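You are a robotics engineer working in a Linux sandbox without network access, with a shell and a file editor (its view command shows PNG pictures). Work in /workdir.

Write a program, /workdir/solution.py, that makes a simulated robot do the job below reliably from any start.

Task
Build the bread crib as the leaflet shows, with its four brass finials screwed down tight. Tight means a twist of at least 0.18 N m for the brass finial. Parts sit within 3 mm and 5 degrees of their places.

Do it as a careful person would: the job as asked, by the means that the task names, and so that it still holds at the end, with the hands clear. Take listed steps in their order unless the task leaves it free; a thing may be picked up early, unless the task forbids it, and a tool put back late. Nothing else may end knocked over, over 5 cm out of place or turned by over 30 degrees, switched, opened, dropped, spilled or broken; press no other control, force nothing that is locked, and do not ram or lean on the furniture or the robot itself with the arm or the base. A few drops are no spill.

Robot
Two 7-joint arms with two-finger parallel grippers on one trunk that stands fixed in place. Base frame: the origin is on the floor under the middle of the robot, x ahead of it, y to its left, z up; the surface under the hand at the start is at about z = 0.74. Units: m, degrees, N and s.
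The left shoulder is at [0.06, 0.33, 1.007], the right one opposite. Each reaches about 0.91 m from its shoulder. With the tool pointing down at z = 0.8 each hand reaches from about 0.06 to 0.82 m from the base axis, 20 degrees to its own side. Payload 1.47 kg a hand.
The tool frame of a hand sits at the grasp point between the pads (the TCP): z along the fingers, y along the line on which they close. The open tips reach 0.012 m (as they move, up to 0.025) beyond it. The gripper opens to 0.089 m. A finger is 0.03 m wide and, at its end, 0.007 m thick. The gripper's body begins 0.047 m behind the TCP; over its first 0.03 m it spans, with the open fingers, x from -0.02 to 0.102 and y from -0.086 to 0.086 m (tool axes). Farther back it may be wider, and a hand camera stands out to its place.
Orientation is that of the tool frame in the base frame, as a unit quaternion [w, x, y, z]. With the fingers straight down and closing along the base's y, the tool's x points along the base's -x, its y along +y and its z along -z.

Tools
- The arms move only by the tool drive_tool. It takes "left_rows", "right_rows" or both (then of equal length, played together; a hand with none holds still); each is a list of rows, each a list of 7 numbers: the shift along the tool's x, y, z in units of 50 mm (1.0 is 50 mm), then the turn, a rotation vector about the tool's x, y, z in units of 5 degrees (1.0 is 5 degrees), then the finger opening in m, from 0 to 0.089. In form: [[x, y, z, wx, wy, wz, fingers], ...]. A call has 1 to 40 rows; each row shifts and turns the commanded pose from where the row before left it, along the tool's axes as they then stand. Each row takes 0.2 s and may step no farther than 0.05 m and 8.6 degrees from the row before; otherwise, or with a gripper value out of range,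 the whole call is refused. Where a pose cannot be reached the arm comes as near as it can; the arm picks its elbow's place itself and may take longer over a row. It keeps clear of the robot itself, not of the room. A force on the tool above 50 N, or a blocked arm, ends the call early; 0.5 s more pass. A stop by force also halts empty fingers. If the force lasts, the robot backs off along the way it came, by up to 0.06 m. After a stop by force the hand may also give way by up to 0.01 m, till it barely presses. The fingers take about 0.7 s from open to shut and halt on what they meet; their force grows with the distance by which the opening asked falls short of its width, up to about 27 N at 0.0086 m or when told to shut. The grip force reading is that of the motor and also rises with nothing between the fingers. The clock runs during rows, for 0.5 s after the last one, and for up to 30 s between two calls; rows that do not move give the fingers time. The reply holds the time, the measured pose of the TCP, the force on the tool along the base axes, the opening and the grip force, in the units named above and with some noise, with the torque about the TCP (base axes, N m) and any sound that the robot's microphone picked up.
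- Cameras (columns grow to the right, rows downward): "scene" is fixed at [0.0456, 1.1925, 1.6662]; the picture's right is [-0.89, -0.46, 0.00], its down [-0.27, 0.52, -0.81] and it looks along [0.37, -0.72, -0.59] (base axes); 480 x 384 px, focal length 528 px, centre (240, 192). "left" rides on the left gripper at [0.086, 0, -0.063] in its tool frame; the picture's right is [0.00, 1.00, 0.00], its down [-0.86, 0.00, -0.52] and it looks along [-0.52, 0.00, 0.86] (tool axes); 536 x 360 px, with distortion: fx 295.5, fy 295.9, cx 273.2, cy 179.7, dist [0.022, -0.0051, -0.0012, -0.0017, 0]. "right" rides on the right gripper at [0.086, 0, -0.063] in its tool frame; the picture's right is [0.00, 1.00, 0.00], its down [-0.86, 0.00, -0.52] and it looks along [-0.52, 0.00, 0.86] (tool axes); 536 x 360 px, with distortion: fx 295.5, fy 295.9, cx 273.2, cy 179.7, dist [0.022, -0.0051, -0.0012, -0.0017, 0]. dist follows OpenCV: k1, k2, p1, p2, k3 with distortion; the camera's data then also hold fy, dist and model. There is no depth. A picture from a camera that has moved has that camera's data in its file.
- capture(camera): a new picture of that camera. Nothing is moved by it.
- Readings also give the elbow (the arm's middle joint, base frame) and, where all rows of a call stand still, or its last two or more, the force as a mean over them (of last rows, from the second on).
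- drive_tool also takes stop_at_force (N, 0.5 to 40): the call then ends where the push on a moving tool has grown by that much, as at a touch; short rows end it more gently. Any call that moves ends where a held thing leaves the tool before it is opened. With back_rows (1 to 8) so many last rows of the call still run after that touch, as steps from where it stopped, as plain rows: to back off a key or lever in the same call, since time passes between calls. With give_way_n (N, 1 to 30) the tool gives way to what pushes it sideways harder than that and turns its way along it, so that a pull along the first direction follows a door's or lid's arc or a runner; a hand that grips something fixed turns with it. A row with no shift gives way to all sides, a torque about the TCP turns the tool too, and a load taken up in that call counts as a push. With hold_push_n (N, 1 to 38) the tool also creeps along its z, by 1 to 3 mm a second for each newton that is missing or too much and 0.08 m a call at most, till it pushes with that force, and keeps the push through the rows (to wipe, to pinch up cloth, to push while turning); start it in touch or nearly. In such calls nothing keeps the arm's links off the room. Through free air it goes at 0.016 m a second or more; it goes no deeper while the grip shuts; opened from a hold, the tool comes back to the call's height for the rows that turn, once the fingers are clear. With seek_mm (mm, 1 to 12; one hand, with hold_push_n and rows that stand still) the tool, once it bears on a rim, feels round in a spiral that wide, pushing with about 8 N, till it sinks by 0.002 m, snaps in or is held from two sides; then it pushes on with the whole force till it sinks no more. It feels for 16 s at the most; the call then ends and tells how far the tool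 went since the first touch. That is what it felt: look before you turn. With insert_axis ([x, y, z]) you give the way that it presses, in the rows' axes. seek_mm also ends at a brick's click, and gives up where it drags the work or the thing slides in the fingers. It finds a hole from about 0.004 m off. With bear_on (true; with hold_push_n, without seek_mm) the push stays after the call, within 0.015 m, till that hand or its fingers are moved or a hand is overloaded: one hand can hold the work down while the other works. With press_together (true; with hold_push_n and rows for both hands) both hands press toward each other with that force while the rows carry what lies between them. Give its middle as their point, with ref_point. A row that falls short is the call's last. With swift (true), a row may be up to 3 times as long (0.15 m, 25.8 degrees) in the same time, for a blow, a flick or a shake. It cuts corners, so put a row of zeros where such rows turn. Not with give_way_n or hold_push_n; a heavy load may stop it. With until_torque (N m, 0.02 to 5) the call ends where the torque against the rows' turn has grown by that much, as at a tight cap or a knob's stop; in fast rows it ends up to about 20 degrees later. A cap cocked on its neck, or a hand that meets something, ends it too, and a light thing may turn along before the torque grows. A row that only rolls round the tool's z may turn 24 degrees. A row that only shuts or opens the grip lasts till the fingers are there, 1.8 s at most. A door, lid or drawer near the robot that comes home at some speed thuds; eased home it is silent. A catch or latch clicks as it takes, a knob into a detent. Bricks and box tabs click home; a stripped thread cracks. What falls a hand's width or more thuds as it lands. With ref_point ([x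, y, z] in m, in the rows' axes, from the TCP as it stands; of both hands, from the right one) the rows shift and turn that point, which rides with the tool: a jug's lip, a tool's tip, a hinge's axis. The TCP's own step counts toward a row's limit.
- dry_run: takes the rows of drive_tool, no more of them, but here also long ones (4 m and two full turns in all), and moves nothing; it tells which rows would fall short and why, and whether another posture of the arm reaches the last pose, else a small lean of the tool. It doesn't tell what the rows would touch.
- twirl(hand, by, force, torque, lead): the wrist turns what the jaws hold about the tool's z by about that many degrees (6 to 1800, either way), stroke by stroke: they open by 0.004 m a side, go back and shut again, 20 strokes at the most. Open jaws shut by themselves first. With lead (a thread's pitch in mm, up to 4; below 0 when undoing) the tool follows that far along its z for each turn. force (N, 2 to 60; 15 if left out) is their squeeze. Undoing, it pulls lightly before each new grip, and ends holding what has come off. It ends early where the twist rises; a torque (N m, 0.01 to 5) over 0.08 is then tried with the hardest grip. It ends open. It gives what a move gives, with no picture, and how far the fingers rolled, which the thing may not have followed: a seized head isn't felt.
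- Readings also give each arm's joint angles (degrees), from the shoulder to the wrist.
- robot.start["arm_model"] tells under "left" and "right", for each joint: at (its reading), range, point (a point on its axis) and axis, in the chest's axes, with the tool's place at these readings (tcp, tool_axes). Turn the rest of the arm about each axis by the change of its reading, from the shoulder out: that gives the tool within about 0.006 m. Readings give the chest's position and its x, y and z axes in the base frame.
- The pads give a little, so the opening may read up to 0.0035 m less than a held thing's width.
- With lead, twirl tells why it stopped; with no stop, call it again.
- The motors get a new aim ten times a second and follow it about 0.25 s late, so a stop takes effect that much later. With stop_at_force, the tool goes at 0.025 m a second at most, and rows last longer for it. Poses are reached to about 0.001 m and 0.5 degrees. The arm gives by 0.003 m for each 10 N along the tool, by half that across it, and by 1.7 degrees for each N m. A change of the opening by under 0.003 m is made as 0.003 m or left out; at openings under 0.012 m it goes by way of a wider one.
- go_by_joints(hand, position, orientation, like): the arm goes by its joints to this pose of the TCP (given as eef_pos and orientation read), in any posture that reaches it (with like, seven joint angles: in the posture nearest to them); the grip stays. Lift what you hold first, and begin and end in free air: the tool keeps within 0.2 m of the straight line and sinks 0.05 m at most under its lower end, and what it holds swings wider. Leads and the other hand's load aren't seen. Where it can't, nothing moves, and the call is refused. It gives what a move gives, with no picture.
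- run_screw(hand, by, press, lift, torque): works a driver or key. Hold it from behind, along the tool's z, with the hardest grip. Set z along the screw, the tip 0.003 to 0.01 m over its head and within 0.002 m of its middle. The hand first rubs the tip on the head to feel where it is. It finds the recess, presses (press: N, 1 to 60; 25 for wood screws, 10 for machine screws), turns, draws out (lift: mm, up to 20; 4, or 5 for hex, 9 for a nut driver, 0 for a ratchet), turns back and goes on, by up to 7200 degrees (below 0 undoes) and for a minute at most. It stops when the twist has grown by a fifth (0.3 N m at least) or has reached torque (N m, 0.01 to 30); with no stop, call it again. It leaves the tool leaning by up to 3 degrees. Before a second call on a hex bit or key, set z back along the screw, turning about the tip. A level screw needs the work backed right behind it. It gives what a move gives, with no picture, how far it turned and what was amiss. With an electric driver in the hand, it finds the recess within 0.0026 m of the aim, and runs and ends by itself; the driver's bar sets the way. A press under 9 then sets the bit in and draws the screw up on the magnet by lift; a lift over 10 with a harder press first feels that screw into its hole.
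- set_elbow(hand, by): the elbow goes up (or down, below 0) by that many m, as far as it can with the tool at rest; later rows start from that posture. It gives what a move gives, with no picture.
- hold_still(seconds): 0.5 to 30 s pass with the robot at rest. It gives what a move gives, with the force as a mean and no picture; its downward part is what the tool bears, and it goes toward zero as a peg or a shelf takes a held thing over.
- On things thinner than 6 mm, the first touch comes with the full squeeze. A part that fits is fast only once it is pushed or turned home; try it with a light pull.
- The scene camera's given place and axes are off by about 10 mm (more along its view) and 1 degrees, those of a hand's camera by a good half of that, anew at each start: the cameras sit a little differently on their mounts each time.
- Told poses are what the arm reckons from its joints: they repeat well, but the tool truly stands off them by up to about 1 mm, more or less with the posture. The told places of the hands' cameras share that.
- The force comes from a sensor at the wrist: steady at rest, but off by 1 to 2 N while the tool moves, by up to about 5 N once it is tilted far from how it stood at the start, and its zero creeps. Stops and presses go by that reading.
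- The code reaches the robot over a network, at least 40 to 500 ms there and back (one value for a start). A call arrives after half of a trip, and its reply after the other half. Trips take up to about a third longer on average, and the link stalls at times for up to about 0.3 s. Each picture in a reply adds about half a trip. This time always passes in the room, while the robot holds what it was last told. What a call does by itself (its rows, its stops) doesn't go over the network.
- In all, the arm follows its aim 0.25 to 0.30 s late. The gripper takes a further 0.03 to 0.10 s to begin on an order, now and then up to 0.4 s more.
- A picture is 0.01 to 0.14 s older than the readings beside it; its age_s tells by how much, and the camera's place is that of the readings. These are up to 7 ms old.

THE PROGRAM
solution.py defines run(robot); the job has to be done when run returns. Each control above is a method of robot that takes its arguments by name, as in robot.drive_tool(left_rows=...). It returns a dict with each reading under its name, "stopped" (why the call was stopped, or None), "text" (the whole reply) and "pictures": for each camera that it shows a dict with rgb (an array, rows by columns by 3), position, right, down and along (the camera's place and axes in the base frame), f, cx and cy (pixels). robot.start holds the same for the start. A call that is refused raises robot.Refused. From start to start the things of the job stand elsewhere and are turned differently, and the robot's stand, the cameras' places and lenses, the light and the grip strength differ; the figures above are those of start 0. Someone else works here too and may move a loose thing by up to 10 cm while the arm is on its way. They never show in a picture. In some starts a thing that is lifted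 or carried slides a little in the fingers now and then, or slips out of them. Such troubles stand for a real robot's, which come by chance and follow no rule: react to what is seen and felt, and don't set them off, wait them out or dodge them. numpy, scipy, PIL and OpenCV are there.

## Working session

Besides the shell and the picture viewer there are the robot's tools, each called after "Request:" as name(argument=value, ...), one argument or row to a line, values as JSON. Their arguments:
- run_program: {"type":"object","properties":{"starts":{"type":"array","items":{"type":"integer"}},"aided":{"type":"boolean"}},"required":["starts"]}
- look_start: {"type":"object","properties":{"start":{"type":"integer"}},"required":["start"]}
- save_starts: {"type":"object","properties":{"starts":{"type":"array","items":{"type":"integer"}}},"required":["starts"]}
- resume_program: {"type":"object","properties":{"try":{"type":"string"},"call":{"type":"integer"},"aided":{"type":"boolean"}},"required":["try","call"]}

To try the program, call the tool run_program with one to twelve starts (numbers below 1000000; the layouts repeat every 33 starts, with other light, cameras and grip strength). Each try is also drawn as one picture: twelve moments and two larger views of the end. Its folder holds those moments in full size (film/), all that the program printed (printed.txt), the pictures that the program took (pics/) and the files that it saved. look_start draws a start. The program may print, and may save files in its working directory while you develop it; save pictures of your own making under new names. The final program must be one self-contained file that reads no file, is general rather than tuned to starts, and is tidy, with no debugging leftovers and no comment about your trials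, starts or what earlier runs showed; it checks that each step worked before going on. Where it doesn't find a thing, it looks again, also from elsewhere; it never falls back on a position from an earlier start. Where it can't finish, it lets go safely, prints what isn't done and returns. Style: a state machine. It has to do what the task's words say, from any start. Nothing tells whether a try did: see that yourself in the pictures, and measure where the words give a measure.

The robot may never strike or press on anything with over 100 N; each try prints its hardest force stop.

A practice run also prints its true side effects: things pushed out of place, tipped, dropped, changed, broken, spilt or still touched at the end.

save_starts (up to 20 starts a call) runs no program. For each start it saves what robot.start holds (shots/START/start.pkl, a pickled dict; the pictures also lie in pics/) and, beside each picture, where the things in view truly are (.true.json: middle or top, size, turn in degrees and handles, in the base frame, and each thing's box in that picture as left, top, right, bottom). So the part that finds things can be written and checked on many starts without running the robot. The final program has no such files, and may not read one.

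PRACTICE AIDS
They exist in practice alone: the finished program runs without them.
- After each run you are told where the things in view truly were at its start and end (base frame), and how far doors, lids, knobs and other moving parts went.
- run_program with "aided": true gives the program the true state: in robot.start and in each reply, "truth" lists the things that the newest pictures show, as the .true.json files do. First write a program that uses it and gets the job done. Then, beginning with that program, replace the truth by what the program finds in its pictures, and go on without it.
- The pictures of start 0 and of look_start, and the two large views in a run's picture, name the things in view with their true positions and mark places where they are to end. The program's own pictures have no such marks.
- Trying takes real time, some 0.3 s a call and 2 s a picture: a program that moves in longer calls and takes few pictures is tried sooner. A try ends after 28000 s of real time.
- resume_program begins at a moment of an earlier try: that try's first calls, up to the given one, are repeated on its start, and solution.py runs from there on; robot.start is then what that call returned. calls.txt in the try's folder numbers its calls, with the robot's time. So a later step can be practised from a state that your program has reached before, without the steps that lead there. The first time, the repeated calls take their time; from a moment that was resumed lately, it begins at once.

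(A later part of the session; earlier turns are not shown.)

Request:
run_program(
  starts=[77,45,46,47,48,49,50,51,52,53,54,55],
)

```text
start 77: the program ran to its end; ended at 1929 s after 783 calls; force stops 0; side effects: none; picture: runs/029_start77/film.png
truly, at the start (base frame, m): crib base middle [0.691, 0.011, 0.807], turned -90.0 degrees; ash spindle middle [0.664, 0.349, 0.804], turned -90.0 degrees; ash spindle middle [0.664, 0.303, 0.804], turned -90.0 degrees; ash spindle middle [0.664, 0.257, 0.804], turned -90.0 degrees; ash spindle middle [0.664, 0.211, 0.804], turned -90.0 degrees; ash spindle middle [0.716, 0.349, 0.804], turned -90.0 degrees; ash spindle middle [0.716, 0.303, 0.804], turned -90.0 degrees; ash spindle middle [0.716, 0.257, 0.804], turned -90.0 degrees; ash spindle middle [0.716, 0.211, 0.804], turned -90.0 degrees; turned post middle [0.842, -0.414, 0.782], turned -61.0 degrees; turned post middle [0.807, -0.073, 0.782], turned 14.0 degrees; turned post middle [0.716, -0.436, 0.782], turned -170.0 degrees; turned post middle [0.567, -0.09, 0.782], turned 113.0 degrees; long rail middle [0.808, 0.099, 0.748], turned -90.0 degrees; short rail middle [0.823, -0.211, 0.748], turned -55.0 degrees; long rail middle [0.65, 0.429, 0.748], turned 164.0 degrees
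truly, at the end (base frame, m): crib base middle [0.661, 0.013, 0.807], turned -95.0 degrees; ash spindle middle [0.604, -0.034, 0.804], turned 94.0 degrees; ash spindle middle [0.613, 0.069, 0.804], turned -4.0 degrees; ash spindle middle [0.609, 0.017, 0.804], turned 146.0 degrees; ash spindle middle [0.717, 0.06, 0.804], turned 6.0 degrees; ash spindle middle [0.67, 0.117, 0.804], turned -125.0 degrees; ash spindle middle [0.713, 0.008, 0.804], turned -105.0 degrees; ash spindle middle [0.652, -0.091, 0.804], turned -115.0 degrees; ash spindle middle [0.708, -0.043, 0.804], turned -89.0 degrees; turned post middle [0.703, -0.095, 0.806], turned -54.0 degrees; turned post middle [0.721, 0.112, 0.806], turned -49.0 degrees; turned post middle [0.6, -0.086, 0.806], turned 154.0 degrees; turned post middle [0.618, 0.121, 0.806], turned 175.0 degrees; long rail middle [0.713, 0.008, 0.856], turned -95.0 degrees; short rail middle [0.67, 0.116, 0.856], turned -5.0 degrees; long rail middle [0.609, 0.018, 0.856], turned 85.0 degrees
carry: there is no place for the spindle as it is held
carry: stopped in row 5 (left hand): the held thing left the tool; the commanded pose is now the measured one
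release: the finial is not where it was
The crib is built and its finials are tight.
real 3496 cpu 131 sim 1929.2

start 45: the program ran to its end; ended at 1314 s after 526 calls; force stops 1, the hardest at 68 N; side effects: none; picture: runs/029_start45/film.png
truly, at the start (base frame, m): crib base middle [0.482, -0.002, 0.807], turned -19.0 degrees; ash spindle middle [0.564, 0.299, 0.804], turned -90.0 degrees; ash spindle middle [0.564, 0.253, 0.804], turned -90.0 degrees; ash spindle middle [0.564, 0.207, 0.804], turned -90.0 degrees; ash spindle middle [0.564, 0.161, 0.804], turned -90.0 degrees; ash spindle middle [0.616, 0.299, 0.804], turned -90.0 degrees; ash spindle middle [0.616, 0.253, 0.804], turned -90.0 degrees; ash spindle middle [0.616, 0.207, 0.804], turned -90.0 degrees; ash spindle middle [0.616, 0.161, 0.804], turned -90.0 degrees; turned post middle [0.672, -0.397, 0.782], turned -68.0 degrees; turned post middle [0.727, -0.209, 0.782], turned -82.0 degrees; turned post middle [0.484, -0.209, 0.782], turned 18.0 degrees; turned post middle [0.485, -0.275, 0.782], turned -169.0 degrees; long rail middle [0.69, 0.152, 0.748], turned 80.0 degrees; short rail middle [0.614, -0.27, 0.748], turned 43.0 degrees; long rail middle [0.758, 0.071, 0.748], turned -92.0 degrees
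truly, at the end (base frame, m): crib base middle [0.48, -0.001, 0.807], turned -21.0 degrees; ash spindle middle [0.45, 0.066, 0.804], turned -81.0 degrees; ash spindle middle [0.547, 0.029, 0.804], turned -80.0 degrees; ash spindle middle [0.498, 0.047, 0.804], turned -69.0 degrees; ash spindle middle [0.413, -0.032, 0.804], turned 130.0 degrees; ash spindle middle [0.383, 0.035, 0.804], turned 129.0 degrees; ash spindle middle [0.577, -0.038, 0.804], turned -159.0 degrees; ash spindle middle [0.51, -0.068, 0.804], turned -140.0 degrees; ash spindle middle [0.462, -0.05, 0.804], turned -121.0 degrees; turned post middle [0.401, 0.084, 0.806], turned 41.0 degrees; turned post middle [0.365, -0.013, 0.806], turned 26.0 degrees; turned post middle [0.559, -0.087, 0.806], turned 16.0 degrees; turned post middle [0.596, 0.011, 0.806], turned -137.0 degrees; long rail middle [0.499, 0.047, 0.856], turned 159.0 degrees; short rail middle [0.577, -0.038, 0.856], turned 69.0 degrees; long rail middle [0.462, -0.05, 0.856], turned -21.0 degrees
survey: stopped in row 10 (right hand): the force on the tool passed its limit at 68 N (the readings are from after the stop) (hand on the other arm); the commanded pose is now the measured one
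The crib is built and its finials are tight.
real 2924 cpu 45 sim 1314.0

start 46: the program ran to its end; ended at 1491 s after 536 calls; force stops 0; side effects: none; picture: runs/029_start46/film.png
truly, at the start (base frame, m): crib base middle [0.588, 0.028, 0.807], turned -94.0 degrees; ash spindle middle [0.564, 0.349, 0.804], turned -90.0 degrees; ash spindle middle [0.564, 0.303, 0.804], turned -90.0 degrees; ash spindle middle [0.564, 0.257, 0.804], turned -90.0 degrees; ash spindle middle [0.564, 0.211, 0.804], turned -90.0 degrees; ash spindle middle [0.616, 0.349, 0.804], turned -90.0 degrees; ash spindle middle [0.616, 0.303, 0.804], turned -90.0 degrees; ash spindle middle [0.616, 0.257, 0.804], turned -90.0 degrees; ash spindle middle [0.616, 0.211, 0.804], turned -90.0 degrees; turned post middle [0.781, -0.428, 0.782], turned 96.0 degrees; turned post middle [0.627, -0.209, 0.782], turned 13.0 degrees; turned post middle [0.449, -0.42, 0.782], turned 151.0 degrees; turned post middle [0.714, -0.301, 0.782], turned 126.0 degrees; long rail middle [0.713, 0.122, 0.748], turned -87.0 degrees; short rail middle [0.715, -0.112, 0.748], turned -91.0 degrees; long rail middle [0.772, 0.258, 0.748], turned -95.0 degrees
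truly, at the end (base frame, m): crib base middle [0.588, 0.028, 0.807], turned -95.0 degrees; ash spindle middle [0.636, -0.028, 0.804], turned 146.0 degrees; ash spindle middle [0.579, -0.075, 0.804], turned -123.0 degrees; ash spindle middle [0.532, -0.02, 0.804], turned 156.0 degrees; ash spindle middle [0.597, 0.132, 0.804], turned -45.0 degrees; ash spindle middle [0.644, 0.075, 0.804], turned -96.0 degrees; ash spindle middle [0.64, 0.024, 0.804], turned -93.0 degrees; ash spindle middle [0.54, 0.084, 0.804], turned -3.0 degrees; ash spindle middle [0.536, 0.032, 0.804], turned 164.0 degrees; turned post middle [0.649, 0.127, 0.806], turned -179.0 degrees; turned post middle [0.545, 0.136, 0.806], turned 137.0 degrees; turned post middle [0.527, -0.071, 0.806], turned 105.0 degrees; turned post middle [0.631, -0.08, 0.806], turned 79.0 degrees; long rail middle [0.536, 0.032, 0.856], turned 85.0 degrees; short rail middle [0.58, -0.076, 0.856], turned 175.0 degrees; long rail middle [0.64, 0.024, 0.856], turned -95.0 degrees
The crib is built and its finials are tight.
real 2961 cpu 61 sim 1490.7

start 47: the program ran to its end; ended at 2196 s after 870 calls; force stops 0; side effects: none; picture: runs/029_start47/film.png
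truly, at the start (base frame, m): crib base middle [0.554, 0.205, 0.807], turned 161.0 degrees; ash spindle middle [0.614, 0.499, 0.804], turned -90.0 degrees; ash spindle middle [0.614, 0.453, 0.804], turned -90.0 degrees; ash spindle middle [0.614, 0.407, 0.804], turned -90.0 degrees; ash spindle middle [0.614, 0.361, 0.804], turned -90.0 degrees; ash spindle middle [0.666, 0.499, 0.804], turned -90.0 degrees; ash spindle middle [0.666, 0.453, 0.804], turned -90.0 degrees; ash spindle middle [0.666, 0.407, 0.804], turned -90.0 degrees; ash spindle middle [0.666, 0.361, 0.804], turned -90.0 degrees; turned post middle [0.454, -0.127, 0.782], turned -128.0 degrees; turned post middle [0.517, -0.122, 0.782], turned 121.0 degrees; turned post middle [0.657, -0.026, 0.782], turned -13.0 degrees; turned post middle [0.586, -0.16, 0.782], turned -87.0 degrees; long rail middle [0.756, 0.309, 0.748], turned -88.0 degrees; short rail middle [0.753, 0.085, 0.748], turned -91.0 degrees; long rail middle [0.815, 0.292, 0.748], turned -89.0 degrees
truly, at the end (base frame, m): crib base middle [0.554, 0.206, 0.807], turned 162.0 degrees; ash spindle middle [0.62, 0.239, 0.804], turned -144.0 degrees; ash spindle middle [0.57, 0.256, 0.804], turned -141.0 degrees; ash spindle middle [0.653, 0.174, 0.804], turned -120.0 degrees; ash spindle middle [0.488, 0.173, 0.804], turned 40.0 degrees; ash spindle middle [0.587, 0.141, 0.804], turned 161.0 degrees; ash spindle middle [0.538, 0.157, 0.804], turned 162.0 degrees; ash spindle middle [0.521, 0.272, 0.804], turned -18.0 degrees; ash spindle middle [0.455, 0.239, 0.804], turned -50.0 degrees; turned post middle [0.472, 0.288, 0.806], turned 49.0 degrees; turned post middle [0.669, 0.223, 0.806], turned 176.0 degrees; turned post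 middle [0.637, 0.125, 0.806], turned -44.0 degrees; turned post middle [0.44, 0.19, 0.806], turned 6.0 degrees; long rail middle [0.571, 0.256, 0.856], turned -18.0 degrees; short rail middle [0.653, 0.174, 0.856], turned 72.0 degrees; long rail middle [0.538, 0.157, 0.856], turned -18.0 degrees
grasp: the fingers did not close on the short rail
grasp: the fingers did not close on the short rail
grasp: the fingers did not close on the short rail
grasp: the fingers did not close on the short rail
grasp: the fingers did not close on the short rail
shove: there is no way to bring a short rail to its place
shove: there is no way to bring a short rail to its place
shove: there is no way to bring a short rail to its place
Not done: 1 x short rail not seen in its place, 4 x finial not seen in its place
real 2240 cpu 198 sim 2196.2

start 48: the program ran to its end; ended at 1270 s after 502 calls; force stops 0; side effects: none; picture: runs/029_start48/film.png
truly, at the start (base frame, m): crib base middle [0.437, 0.163, 0.807], turned 12.0 degrees; ash spindle middle [0.564, 0.449, 0.804], turned -90.0 degrees; ash spindle middle [0.564, 0.403, 0.804], turned -90.0 degrees; ash spindle middle [0.564, 0.357, 0.804], turned -90.0 degrees; ash spindle middle [0.564, 0.311, 0.804], turned -90.0 degrees; ash spindle middle [0.616, 0.449, 0.804], turned -90.0 degrees; ash spindle middle [0.616, 0.403, 0.804], turned -90.0 degrees; ash spindle middle [0.616, 0.357, 0.804], turned -90.0 degrees; ash spindle middle [0.616, 0.311, 0.804], turned -90.0 degrees; turned post middle [0.535, -0.203, 0.782], turned 156.0 degrees; turned post middle [0.553, -0.359, 0.782], turned 88.0 degrees; turned post middle [0.391, -0.191, 0.782], turned -47.0 degrees; turned post middle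 [0.728, -0.258, 0.782], turned 38.0 degrees; long rail middle [0.696, 0.173, 0.748], turned -85.0 degrees; short rail middle [0.636, -0.061, 0.748], turned -171.0 degrees; long rail middle [0.767, 0.233, 0.748], turned 94.0 degrees
truly, at the end (base frame, m): crib base middle [0.435, 0.158, 0.807], turned 11.0 degrees; ash spindle middle [0.496, 0.117, 0.804], turned 179.0 degrees; ash spindle middle [0.444, 0.107, 0.804], turned 179.0 degrees; ash spindle middle [0.393, 0.097, 0.804], turned 69.0 degrees; ash spindle middle [0.333, 0.139, 0.804], turned 162.0 degrees; ash spindle middle [0.477, 0.219, 0.804], turned -112.0 degrees; ash spindle middle [0.537, 0.177, 0.804], turned 157.0 degrees; ash spindle middle [0.425, 0.209, 0.804], turned -111.0 degrees; ash spindle middle [0.374, 0.2, 0.804], turned 110.0 degrees; turned post middle [0.342, 0.088, 0.806], turned -65.0 degrees; turned post middle [0.323, 0.19, 0.806], turned -132.0 degrees; turned post middle [0.547, 0.126, 0.806], turned -16.0 degrees; turned post middle [0.527, 0.228, 0.806], turned 40.0 degrees; long rail middle [0.425, 0.209, 0.856], turned 11.0 degrees; short rail middle [0.537, 0.177, 0.856], turned 101.0 degrees; long rail middle [0.445, 0.107, 0.856], turned -170.0 degrees
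The crib is built and its finials are tight.
real 2710 cpu 38 sim 1269.8

start 49: the program ran to its end; ended at 1561 s after 560 calls; force stops 0; side effects: none; picture: runs/029_start49/film.png
truly, at the start (base frame, m): crib base middle [0.595, 0.0, 0.807], turned -90.0 degrees; ash spindle middle [0.564, 0.349, 0.804], turned -90.0 degrees; ash spindle middle [0.564, 0.303, 0.804], turned -90.0 degrees; ash spindle middle [0.564, 0.257, 0.804], turned -90.0 degrees; ash spindle middle [0.564, 0.211, 0.804], turned -90.0 degrees; ash spindle middle [0.616, 0.349, 0.804], turned -90.0 degrees; ash spindle middle [0.616, 0.303, 0.804], turned -90.0 degrees; ash spindle middle [0.616, 0.257, 0.804], turned -90.0 degrees; ash spindle middle [0.616, 0.211, 0.804], turned -90.0 degrees; turned post middle [0.561, -0.311, 0.782], turned -165.0 degrees; turned post middle [0.602, -0.479, 0.782], turned -126.0 degrees; turned post middle [0.643, -0.362, 0.782], turned -165.0 degrees; turned post middle [0.414, -0.264, 0.782], turned 156.0 degrees; long rail middle [0.704, 0.125, 0.748], turned -91.0 degrees; short rail middle [0.555, -0.204, 0.748], turned 16.0 degrees; long rail middle [0.772, 0.136, 0.748], turned -88.0 degrees
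truly, at the end (base frame, m): crib base middle [0.597, -0.003, 0.807], turned -92.0 degrees; ash spindle middle [0.649, -0.005, 0.804], turned -162.0 degrees; ash spindle middle [0.593, -0.107, 0.804], turned -121.0 degrees; ash spindle middle [0.651, 0.047, 0.804], turned -33.0 degrees; ash spindle middle [0.543, -0.053, 0.804], turned 177.0 degrees; ash spindle middle [0.647, -0.057, 0.804], turned 145.0 degrees; ash spindle middle [0.548, 0.051, 0.804], turned -2.0 degrees; ash spindle middle [0.545, -0.001, 0.804], turned 147.0 degrees; ash spindle middle [0.602, 0.101, 0.804], turned -62.0 degrees; turned post middle [0.645, -0.109, 0.806], turned 155.0 degrees; turned post middle [0.541, -0.104, 0.806], turned -144.0 degrees; turned post middle [0.55, 0.103, 0.806], turned -38.0 degrees; turned post middle [0.654, 0.099, 0.806], turned -97.0 degrees; long rail middle [0.546, 0.0, 0.856], turned -92.0 degrees; short rail middle [0.593, -0.106, 0.856], turned -2.0 degrees; long rail middle [0.649, -0.004, 0.856], turned -92.0 degrees
The crib is built and its finials are tight.
real 3305 cpu 72 sim 1561.0

start 50: the program ran to its end; ended at 1368 s after 548 calls; force stops 0; side effects: none; picture: runs/029_start50/film.png
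truly, at the start (base frame, m): crib base middle [0.497, 0.051, 0.807], turned 101.0 degrees; ash spindle middle [0.614, 0.349, 0.804], turned -90.0 degrees; ash spindle middle [0.614, 0.303, 0.804], turned -90.0 degrees; ash spindle middle [0.614, 0.257, 0.804], turned -90.0 degrees; ash spindle middle [0.614, 0.211, 0.804], turned -90.0 degrees; ash spindle middle [0.666, 0.349, 0.804], turned -90.0 degrees; ash spindle middle [0.666, 0.303, 0.804], turned -90.0 degrees; ash spindle middle [0.666, 0.257, 0.804], turned -90.0 degrees; ash spindle middle [0.666, 0.211, 0.804], turned -90.0 degrees; turned post middle [0.551, -0.245, 0.782], turned -62.0 degrees; turned post middle [0.868, -0.268, 0.782], turned -15.0 degrees; turned post middle [0.497, -0.298, 0.782], turned -102.0 degrees; turned post middle [0.789, -0.282, 0.782], turned -76.0 degrees; long rail middle [0.764, 0.189, 0.748], turned -91.0 degrees; short rail middle [0.642, -0.19, 0.748], turned -78.0 degrees; long rail middle [0.828, 0.141, 0.748], turned -86.0 degrees
truly, at the end (base frame, m): crib base middle [0.5, 0.054, 0.807], turned 98.0 degrees; ash spindle middle [0.559, 0.011, 0.804], turned 157.0 degrees; ash spindle middle [0.543, 0.114, 0.804], turned -21.0 degrees; ash spindle middle [0.484, 0.158, 0.804], turned -53.0 degrees; ash spindle middle [0.551, 0.062, 0.804], turned -72.0 degrees; ash spindle middle [0.456, -0.005, 0.804], turned 109.0 degrees; ash spindle middle [0.449, 0.047, 0.804], turned 158.0 degrees; ash spindle middle [0.441, 0.098, 0.804], turned -1.0 degrees; ash spindle middle [0.515, -0.048, 0.804], turned -111.0 degrees; turned post middle [0.433, 0.15, 0.806], turned 76.0 degrees; turned post middle [0.464, -0.056, 0.806], turned -88.0 degrees; turned post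 middle [0.567, -0.041, 0.806], turned -133.0 degrees; turned post middle [0.536, 0.165, 0.806], turned 33.0 degrees; long rail middle [0.552, 0.062, 0.856], turned -82.0 degrees; short rail middle [0.516, -0.048, 0.856], turned -172.0 degrees; long rail middle [0.449, 0.047, 0.856], turned -82.0 degrees
grasp: the fingers did not close on the short rail
The crib is built and its finials are tight.
real 2669 cpu 57 sim 1368.3

start 51: the program ran to its end; ended at 1700 s after 569 calls; force stops 0; side effects: none; picture: runs/029_start51/film.png
truly, at the start (base frame, m): crib base middle [0.64, 0.014, 0.807], turned -90.0 degrees; ash spindle middle [0.614, 0.349, 0.804], turned -90.0 degrees; ash spindle middle [0.614, 0.303, 0.804], turned -90.0 degrees; ash spindle middle [0.614, 0.257, 0.804], turned -90.0 degrees; ash spindle middle [0.614, 0.211, 0.804], turned -90.0 degrees; ash spindle middle [0.666, 0.349, 0.804], turned -90.0 degrees; ash spindle middle [0.666, 0.303, 0.804], turned -90.0 degrees; ash spindle middle [0.666, 0.257, 0.804], turned -90.0 degrees; ash spindle middle [0.666, 0.211, 0.804], turned -90.0 degrees; turned post middle [0.69, -0.428, 0.782], turned 180.0 degrees; turned post middle [0.896, -0.311, 0.782], turned 94.0 degrees; turned post middle [0.679, -0.314, 0.782], turned -157.0 degrees; turned post middle [0.512, -0.458, 0.782], turned -76.0 degrees; long rail middle [0.76, 0.094, 0.748], turned 91.0 degrees; short rail middle [0.756, -0.206, 0.748], turned -120.0 degrees; long rail middle [0.815, 0.155, 0.748], turned -88.0 degrees
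truly, at the end (base frame, m): crib base middle [0.64, 0.018, 0.807], turned -91.0 degrees; ash spindle middle [0.587, -0.033, 0.804], turned 95.0 degrees; ash spindle middle [0.589, 0.072, 0.804], turned -1.0 degrees; ash spindle middle [0.691, -0.035, 0.804], turned -152.0 degrees; ash spindle middle [0.692, 0.017, 0.804], turned -81.0 degrees; ash spindle middle [0.693, 0.069, 0.804], turned -92.0 degrees; ash spindle middle [0.588, 0.019, 0.804], turned 149.0 degrees; ash spindle middle [0.643, 0.122, 0.804], turned -62.0 degrees; ash spindle middle [0.637, -0.086, 0.804], turned 53.0 degrees; turned post middle [0.586, -0.084, 0.806], turned 134.0 degrees; turned post middle [0.695, 0.121, 0.806], turned 84.0 degrees; turned post middle [0.69, -0.086, 0.806], turned 161.0 degrees; turned post middle [0.591, 0.123, 0.806], turned 24.0 degrees; long rail middle [0.588, 0.02, 0.856], turned 89.0 degrees; short rail middle [0.643, 0.122, 0.856], turned 179.0 degrees; long rail middle [0.692, 0.017, 0.856], turned -91.0 degrees
carry: stopped in row 11 (left hand): the held thing left the tool; the commanded pose is now the measured one
The crib is built and its finials are tight.
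real 3205 cpu 71 sim 1700.2

start 52: the program ran to its end; ended at 1275 s after 496 calls; force stops 0; side effects: none; picture: runs/029_start52/film.png
truly, at the start (base frame, m): crib base middle [0.44, 0.001, 0.807], turned 14.0 degrees; ash spindle middle [0.564, 0.299, 0.804], turned -90.0 degrees; ash spindle middle [0.564, 0.253, 0.804], turned -90.0 degrees; ash spindle middle [0.564, 0.207, 0.804], turned -90.0 degrees; ash spindle middle [0.564, 0.161, 0.804], turned -90.0 degrees; ash spindle middle [0.616, 0.299, 0.804], turned -90.0 degrees; ash spindle middle [0.616, 0.253, 0.804], turned -90.0 degrees; ash spindle middle [0.616, 0.207, 0.804], turned -90.0 degrees; ash spindle middle [0.616, 0.161, 0.804], turned -90.0 degrees; turned post middle [0.469, -0.426, 0.782], turned 134.0 degrees; turned post middle [0.601, -0.278, 0.782], turned 50.0 degrees; turned post middle [0.606, -0.336, 0.782], turned -63.0 degrees; turned post middle [0.622, -0.198, 0.782], turned 115.0 degrees; long rail middle [0.716, 0.179, 0.748], turned -84.0 degrees; short rail middle [0.661, 0.059, 0.748], turned 90.0 degrees; long rail middle [0.773, 0.135, 0.748], turned -92.0 degrees
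truly, at the end (base frame, m): crib base middle [0.439, -0.001, 0.807], turned 13.0 degrees; ash spindle middle [0.501, -0.04, 0.804], turned -106.0 degrees; ash spindle middle [0.4, -0.064, 0.804], turned 145.0 degrees; ash spindle middle [0.338, -0.026, 0.804], turned 172.0 degrees; ash spindle middle [0.451, -0.052, 0.804], turned -99.0 degrees; ash spindle middle [0.477, 0.061, 0.804], turned -57.0 degrees; ash spindle middle [0.54, 0.023, 0.804], turned -127.0 degrees; ash spindle middle [0.427, 0.049, 0.804], turned -37.0 degrees; ash spindle middle [0.376, 0.037, 0.804], turned 125.0 degrees; turned post middle [0.326, 0.025, 0.806], turned -82.0 degrees; turned post middle [0.528, 0.073, 0.806], turned 105.0 degrees; turned post middle [0.552, -0.028, 0.806], turned -89.0 degrees; turned post middle [0.35, -0.076, 0.806], turned -118.0 degrees; long rail middle [0.427, 0.049, 0.856], turned 13.0 degrees; short rail middle [0.338, -0.026, 0.856], turned 103.0 degrees; long rail middle [0.451, -0.052, 0.856], turned 13.0 degrees
The crib is built and its finials are tight.
real 2658 cpu 39 sim 1274.5

start 53: the program ran to its end; ended at 1230 s after 495 calls; force stops 0; side effects: none; picture: runs/029_start53/film.png
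truly, at the start (base frame, m): crib base middle [0.537, 0.011, 0.807], turned 173.0 degrees; ash spindle middle [0.564, 0.349, 0.804], turned -90.0 degrees; ash spindle middle [0.564, 0.303, 0.804], turned -90.0 degrees; ash spindle middle [0.564, 0.257, 0.804], turned -90.0 degrees; ash spindle middle [0.564, 0.211, 0.804], turned -90.0 degrees; ash spindle middle [0.616, 0.349, 0.804], turned -90.0 degrees; ash spindle middle [0.616, 0.303, 0.804], turned -90.0 degrees; ash spindle middle [0.616, 0.257, 0.804], turned -90.0 degrees; ash spindle middle [0.616, 0.211, 0.804], turned -90.0 degrees; turned post middle [0.703, 0.006, 0.782], turned -178.0 degrees; turned post middle [0.525, -0.356, 0.782], turned 120.0 degrees; turned post middle [0.567, -0.253, 0.782], turned 93.0 degrees; turned post middle [0.548, -0.188, 0.782], turned -157.0 degrees; long rail middle [0.701, 0.323, 0.748], turned 90.0 degrees; short rail middle [0.744, -0.377, 0.748], turned 78.0 degrees; long rail middle [0.764, 0.084, 0.748], turned -82.0 degrees
truly, at the end (base frame, m): crib base middle [0.536, 0.013, 0.807], turned 171.0 degrees; ash spindle middle [0.579, -0.046, 0.804], turned 161.0 degrees; ash spindle middle [0.544, 0.065, 0.804], turned -69.0 degrees; ash spindle middle [0.476, -0.03, 0.804], turned 111.0 degrees; ash spindle middle [0.433, 0.03, 0.804], turned 153.0 degrees; ash spindle middle [0.595, 0.056, 0.804], turned -130.0 degrees; ash spindle middle [0.638, -0.003, 0.804], turned -159.0 degrees; ash spindle middle [0.527, -0.038, 0.804], turned -129.0 degrees; ash spindle middle [0.493, 0.073, 0.804], turned -57.0 degrees; turned post middle [0.646, 0.048, 0.806], turned 154.0 degrees; turned post middle [0.63, -0.055, 0.806], turned 72.0 degrees; turned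 post middle [0.442, 0.081, 0.806], turned -143.0 degrees; turned post middle [0.425, -0.021, 0.806], turned -67.0 degrees; long rail middle [0.544, 0.065, 0.856], turned 171.0 degrees; short rail middle [0.433, 0.03, 0.856], turned 81.0 degrees; long rail middle [0.528, -0.038, 0.856], turned -9.0 degrees
The crib is built and its finials are tight.
real 2779 cpu 40 sim 1229.5

start 54: the program ran to its end; ended at 1549 s after 571 calls; force stops 0; side effects: none; picture: runs/029_start54/film.png
truly, at the start (base frame, m): crib base middle [0.653, 0.082, 0.807], turned -91.0 degrees; ash spindle middle [0.614, 0.399, 0.804], turned -90.0 degrees; ash spindle middle [0.614, 0.353, 0.804], turned -90.0 degrees; ash spindle middle [0.614, 0.307, 0.804], turned -90.0 degrees; ash spindle middle [0.614, 0.261, 0.804], turned -90.0 degrees; ash spindle middle [0.666, 0.399, 0.804], turned -90.0 degrees; ash spindle middle [0.666, 0.353, 0.804], turned -90.0 degrees; ash spindle middle [0.666, 0.307, 0.804], turned -90.0 degrees; ash spindle middle [0.666, 0.261, 0.804], turned -90.0 degrees; turned post middle [0.523, -0.19, 0.782], turned -2.0 degrees; turned post middle [0.504, 0.009, 0.782], turned -147.0 degrees; turned post middle [0.527, -0.106, 0.782], turned -34.0 degrees; turned post middle [0.645, -0.091, 0.782], turned 137.0 degrees; long rail middle [0.765, 0.19, 0.748], turned -87.0 degrees; short rail middle [0.82, -0.027, 0.748], turned 88.0 degrees; long rail middle [0.82, 0.195, 0.748], turned -88.0 degrees
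truly, at the end (base frame, m): crib base middle [0.643, 0.08, 0.807], turned -98.0 degrees; ash spindle middle [0.694, 0.072, 0.804], turned -159.0 degrees; ash spindle middle [0.584, 0.036, 0.804], turned 88.0 degrees; ash spindle middle [0.627, -0.023, 0.804], turned -129.0 degrees; ash spindle middle [0.591, 0.087, 0.804], turned 142.0 degrees; ash spindle middle [0.702, 0.123, 0.804], turned -99.0 degrees; ash spindle middle [0.686, 0.02, 0.804], turned 139.0 degrees; ash spindle middle [0.658, 0.183, 0.804], turned -69.0 degrees; ash spindle middle [0.599, 0.139, 0.804], turned -8.0 degrees; turned post middle [0.709, 0.175, 0.806], turned 99.0 degrees; turned post middle [0.606, 0.19, 0.806], turned -53.0 degrees; turned post middle [0.576, -0.015, 0.806], turned -142.0 degrees; turned post middle [0.679, -0.031, 0.806], turned 98.0 degrees; long rail middle [0.592, 0.088, 0.856], turned 82.0 degrees; short rail middle [0.658, 0.182, 0.856], turned -9.0 degrees; long rail middle [0.694, 0.072, 0.856], turned -99.0 degrees
The crib is built and its finials are tight.
real 3134 cpu 68 sim 1549.3

start 55: the program ran to its end; ended at 1439 s after 504 calls; force stops 0; side effects: none; picture: runs/029_start55/film.png
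truly, at the start (base frame, m): crib base middle [0.507, 0.082, 0.807], turned -4.0 degrees; ash spindle middle [0.564, 0.349, 0.804], turned -90.0 degrees; ash spindle middle [0.564, 0.303, 0.804], turned -90.0 degrees; ash spindle middle [0.564, 0.257, 0.804], turned -90.0 degrees; ash spindle middle [0.564, 0.211, 0.804], turned -90.0 degrees; ash spindle middle [0.616, 0.349, 0.804], turned -90.0 degrees; ash spindle middle [0.616, 0.303, 0.804], turned -90.0 degrees; ash spindle middle [0.616, 0.257, 0.804], turned -90.0 degrees; ash spindle middle [0.616, 0.211, 0.804], turned -90.0 degrees; turned post middle [0.466, -0.039, 0.782], turned 144.0 degrees; turned post middle [0.509, -0.306, 0.782], turned -81.0 degrees; turned post middle [0.73, -0.211, 0.782], turned 67.0 degrees; turned post middle [0.549, -0.363, 0.782], turned 92.0 degrees; long rail middle [0.722, 0.146, 0.748], turned -90.0 degrees; short rail middle [0.638, -0.132, 0.748], turned -15.0 degrees; long rail middle [0.677, 0.146, 0.748], turned -89.0 degrees
truly, at the end (base frame, m): crib base middle [0.506, 0.083, 0.807], turned -6.0 degrees; ash spindle middle [0.553, 0.026, 0.804], turned 166.0 degrees; ash spindle middle [0.501, 0.031, 0.804], turned -125.0 degrees; ash spindle middle [0.403, 0.093, 0.804], turned 143.0 degrees; ash spindle middle [0.459, 0.14, 0.804], turned -56.0 degrees; ash spindle middle [0.563, 0.13, 0.804], turned -132.0 degrees; ash spindle middle [0.511, 0.135, 0.804], turned -66.0 degrees; ash spindle middle [0.61, 0.073, 0.804], turned -155.0 degrees; ash spindle middle [0.449, 0.036, 0.804], turned 123.0 degrees; turned post middle [0.605, 0.021, 0.806], turned 163.0 degrees; turned post middle [0.398, 0.041, 0.806], turned 47.0 degrees; turned post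 middle [0.614, 0.125, 0.806], turned 113.0 degrees; turned post middle [0.408, 0.145, 0.806], turned -134.0 degrees; long rail middle [0.511, 0.134, 0.856], turned -5.0 degrees; short rail middle [0.61, 0.073, 0.856], turned 85.0 degrees; long rail middle [0.502, 0.031, 0.856], turned -5.0 degrees
The crib is built and its finials are tight.
real 2914 cpu 45 sim 1439.0
```

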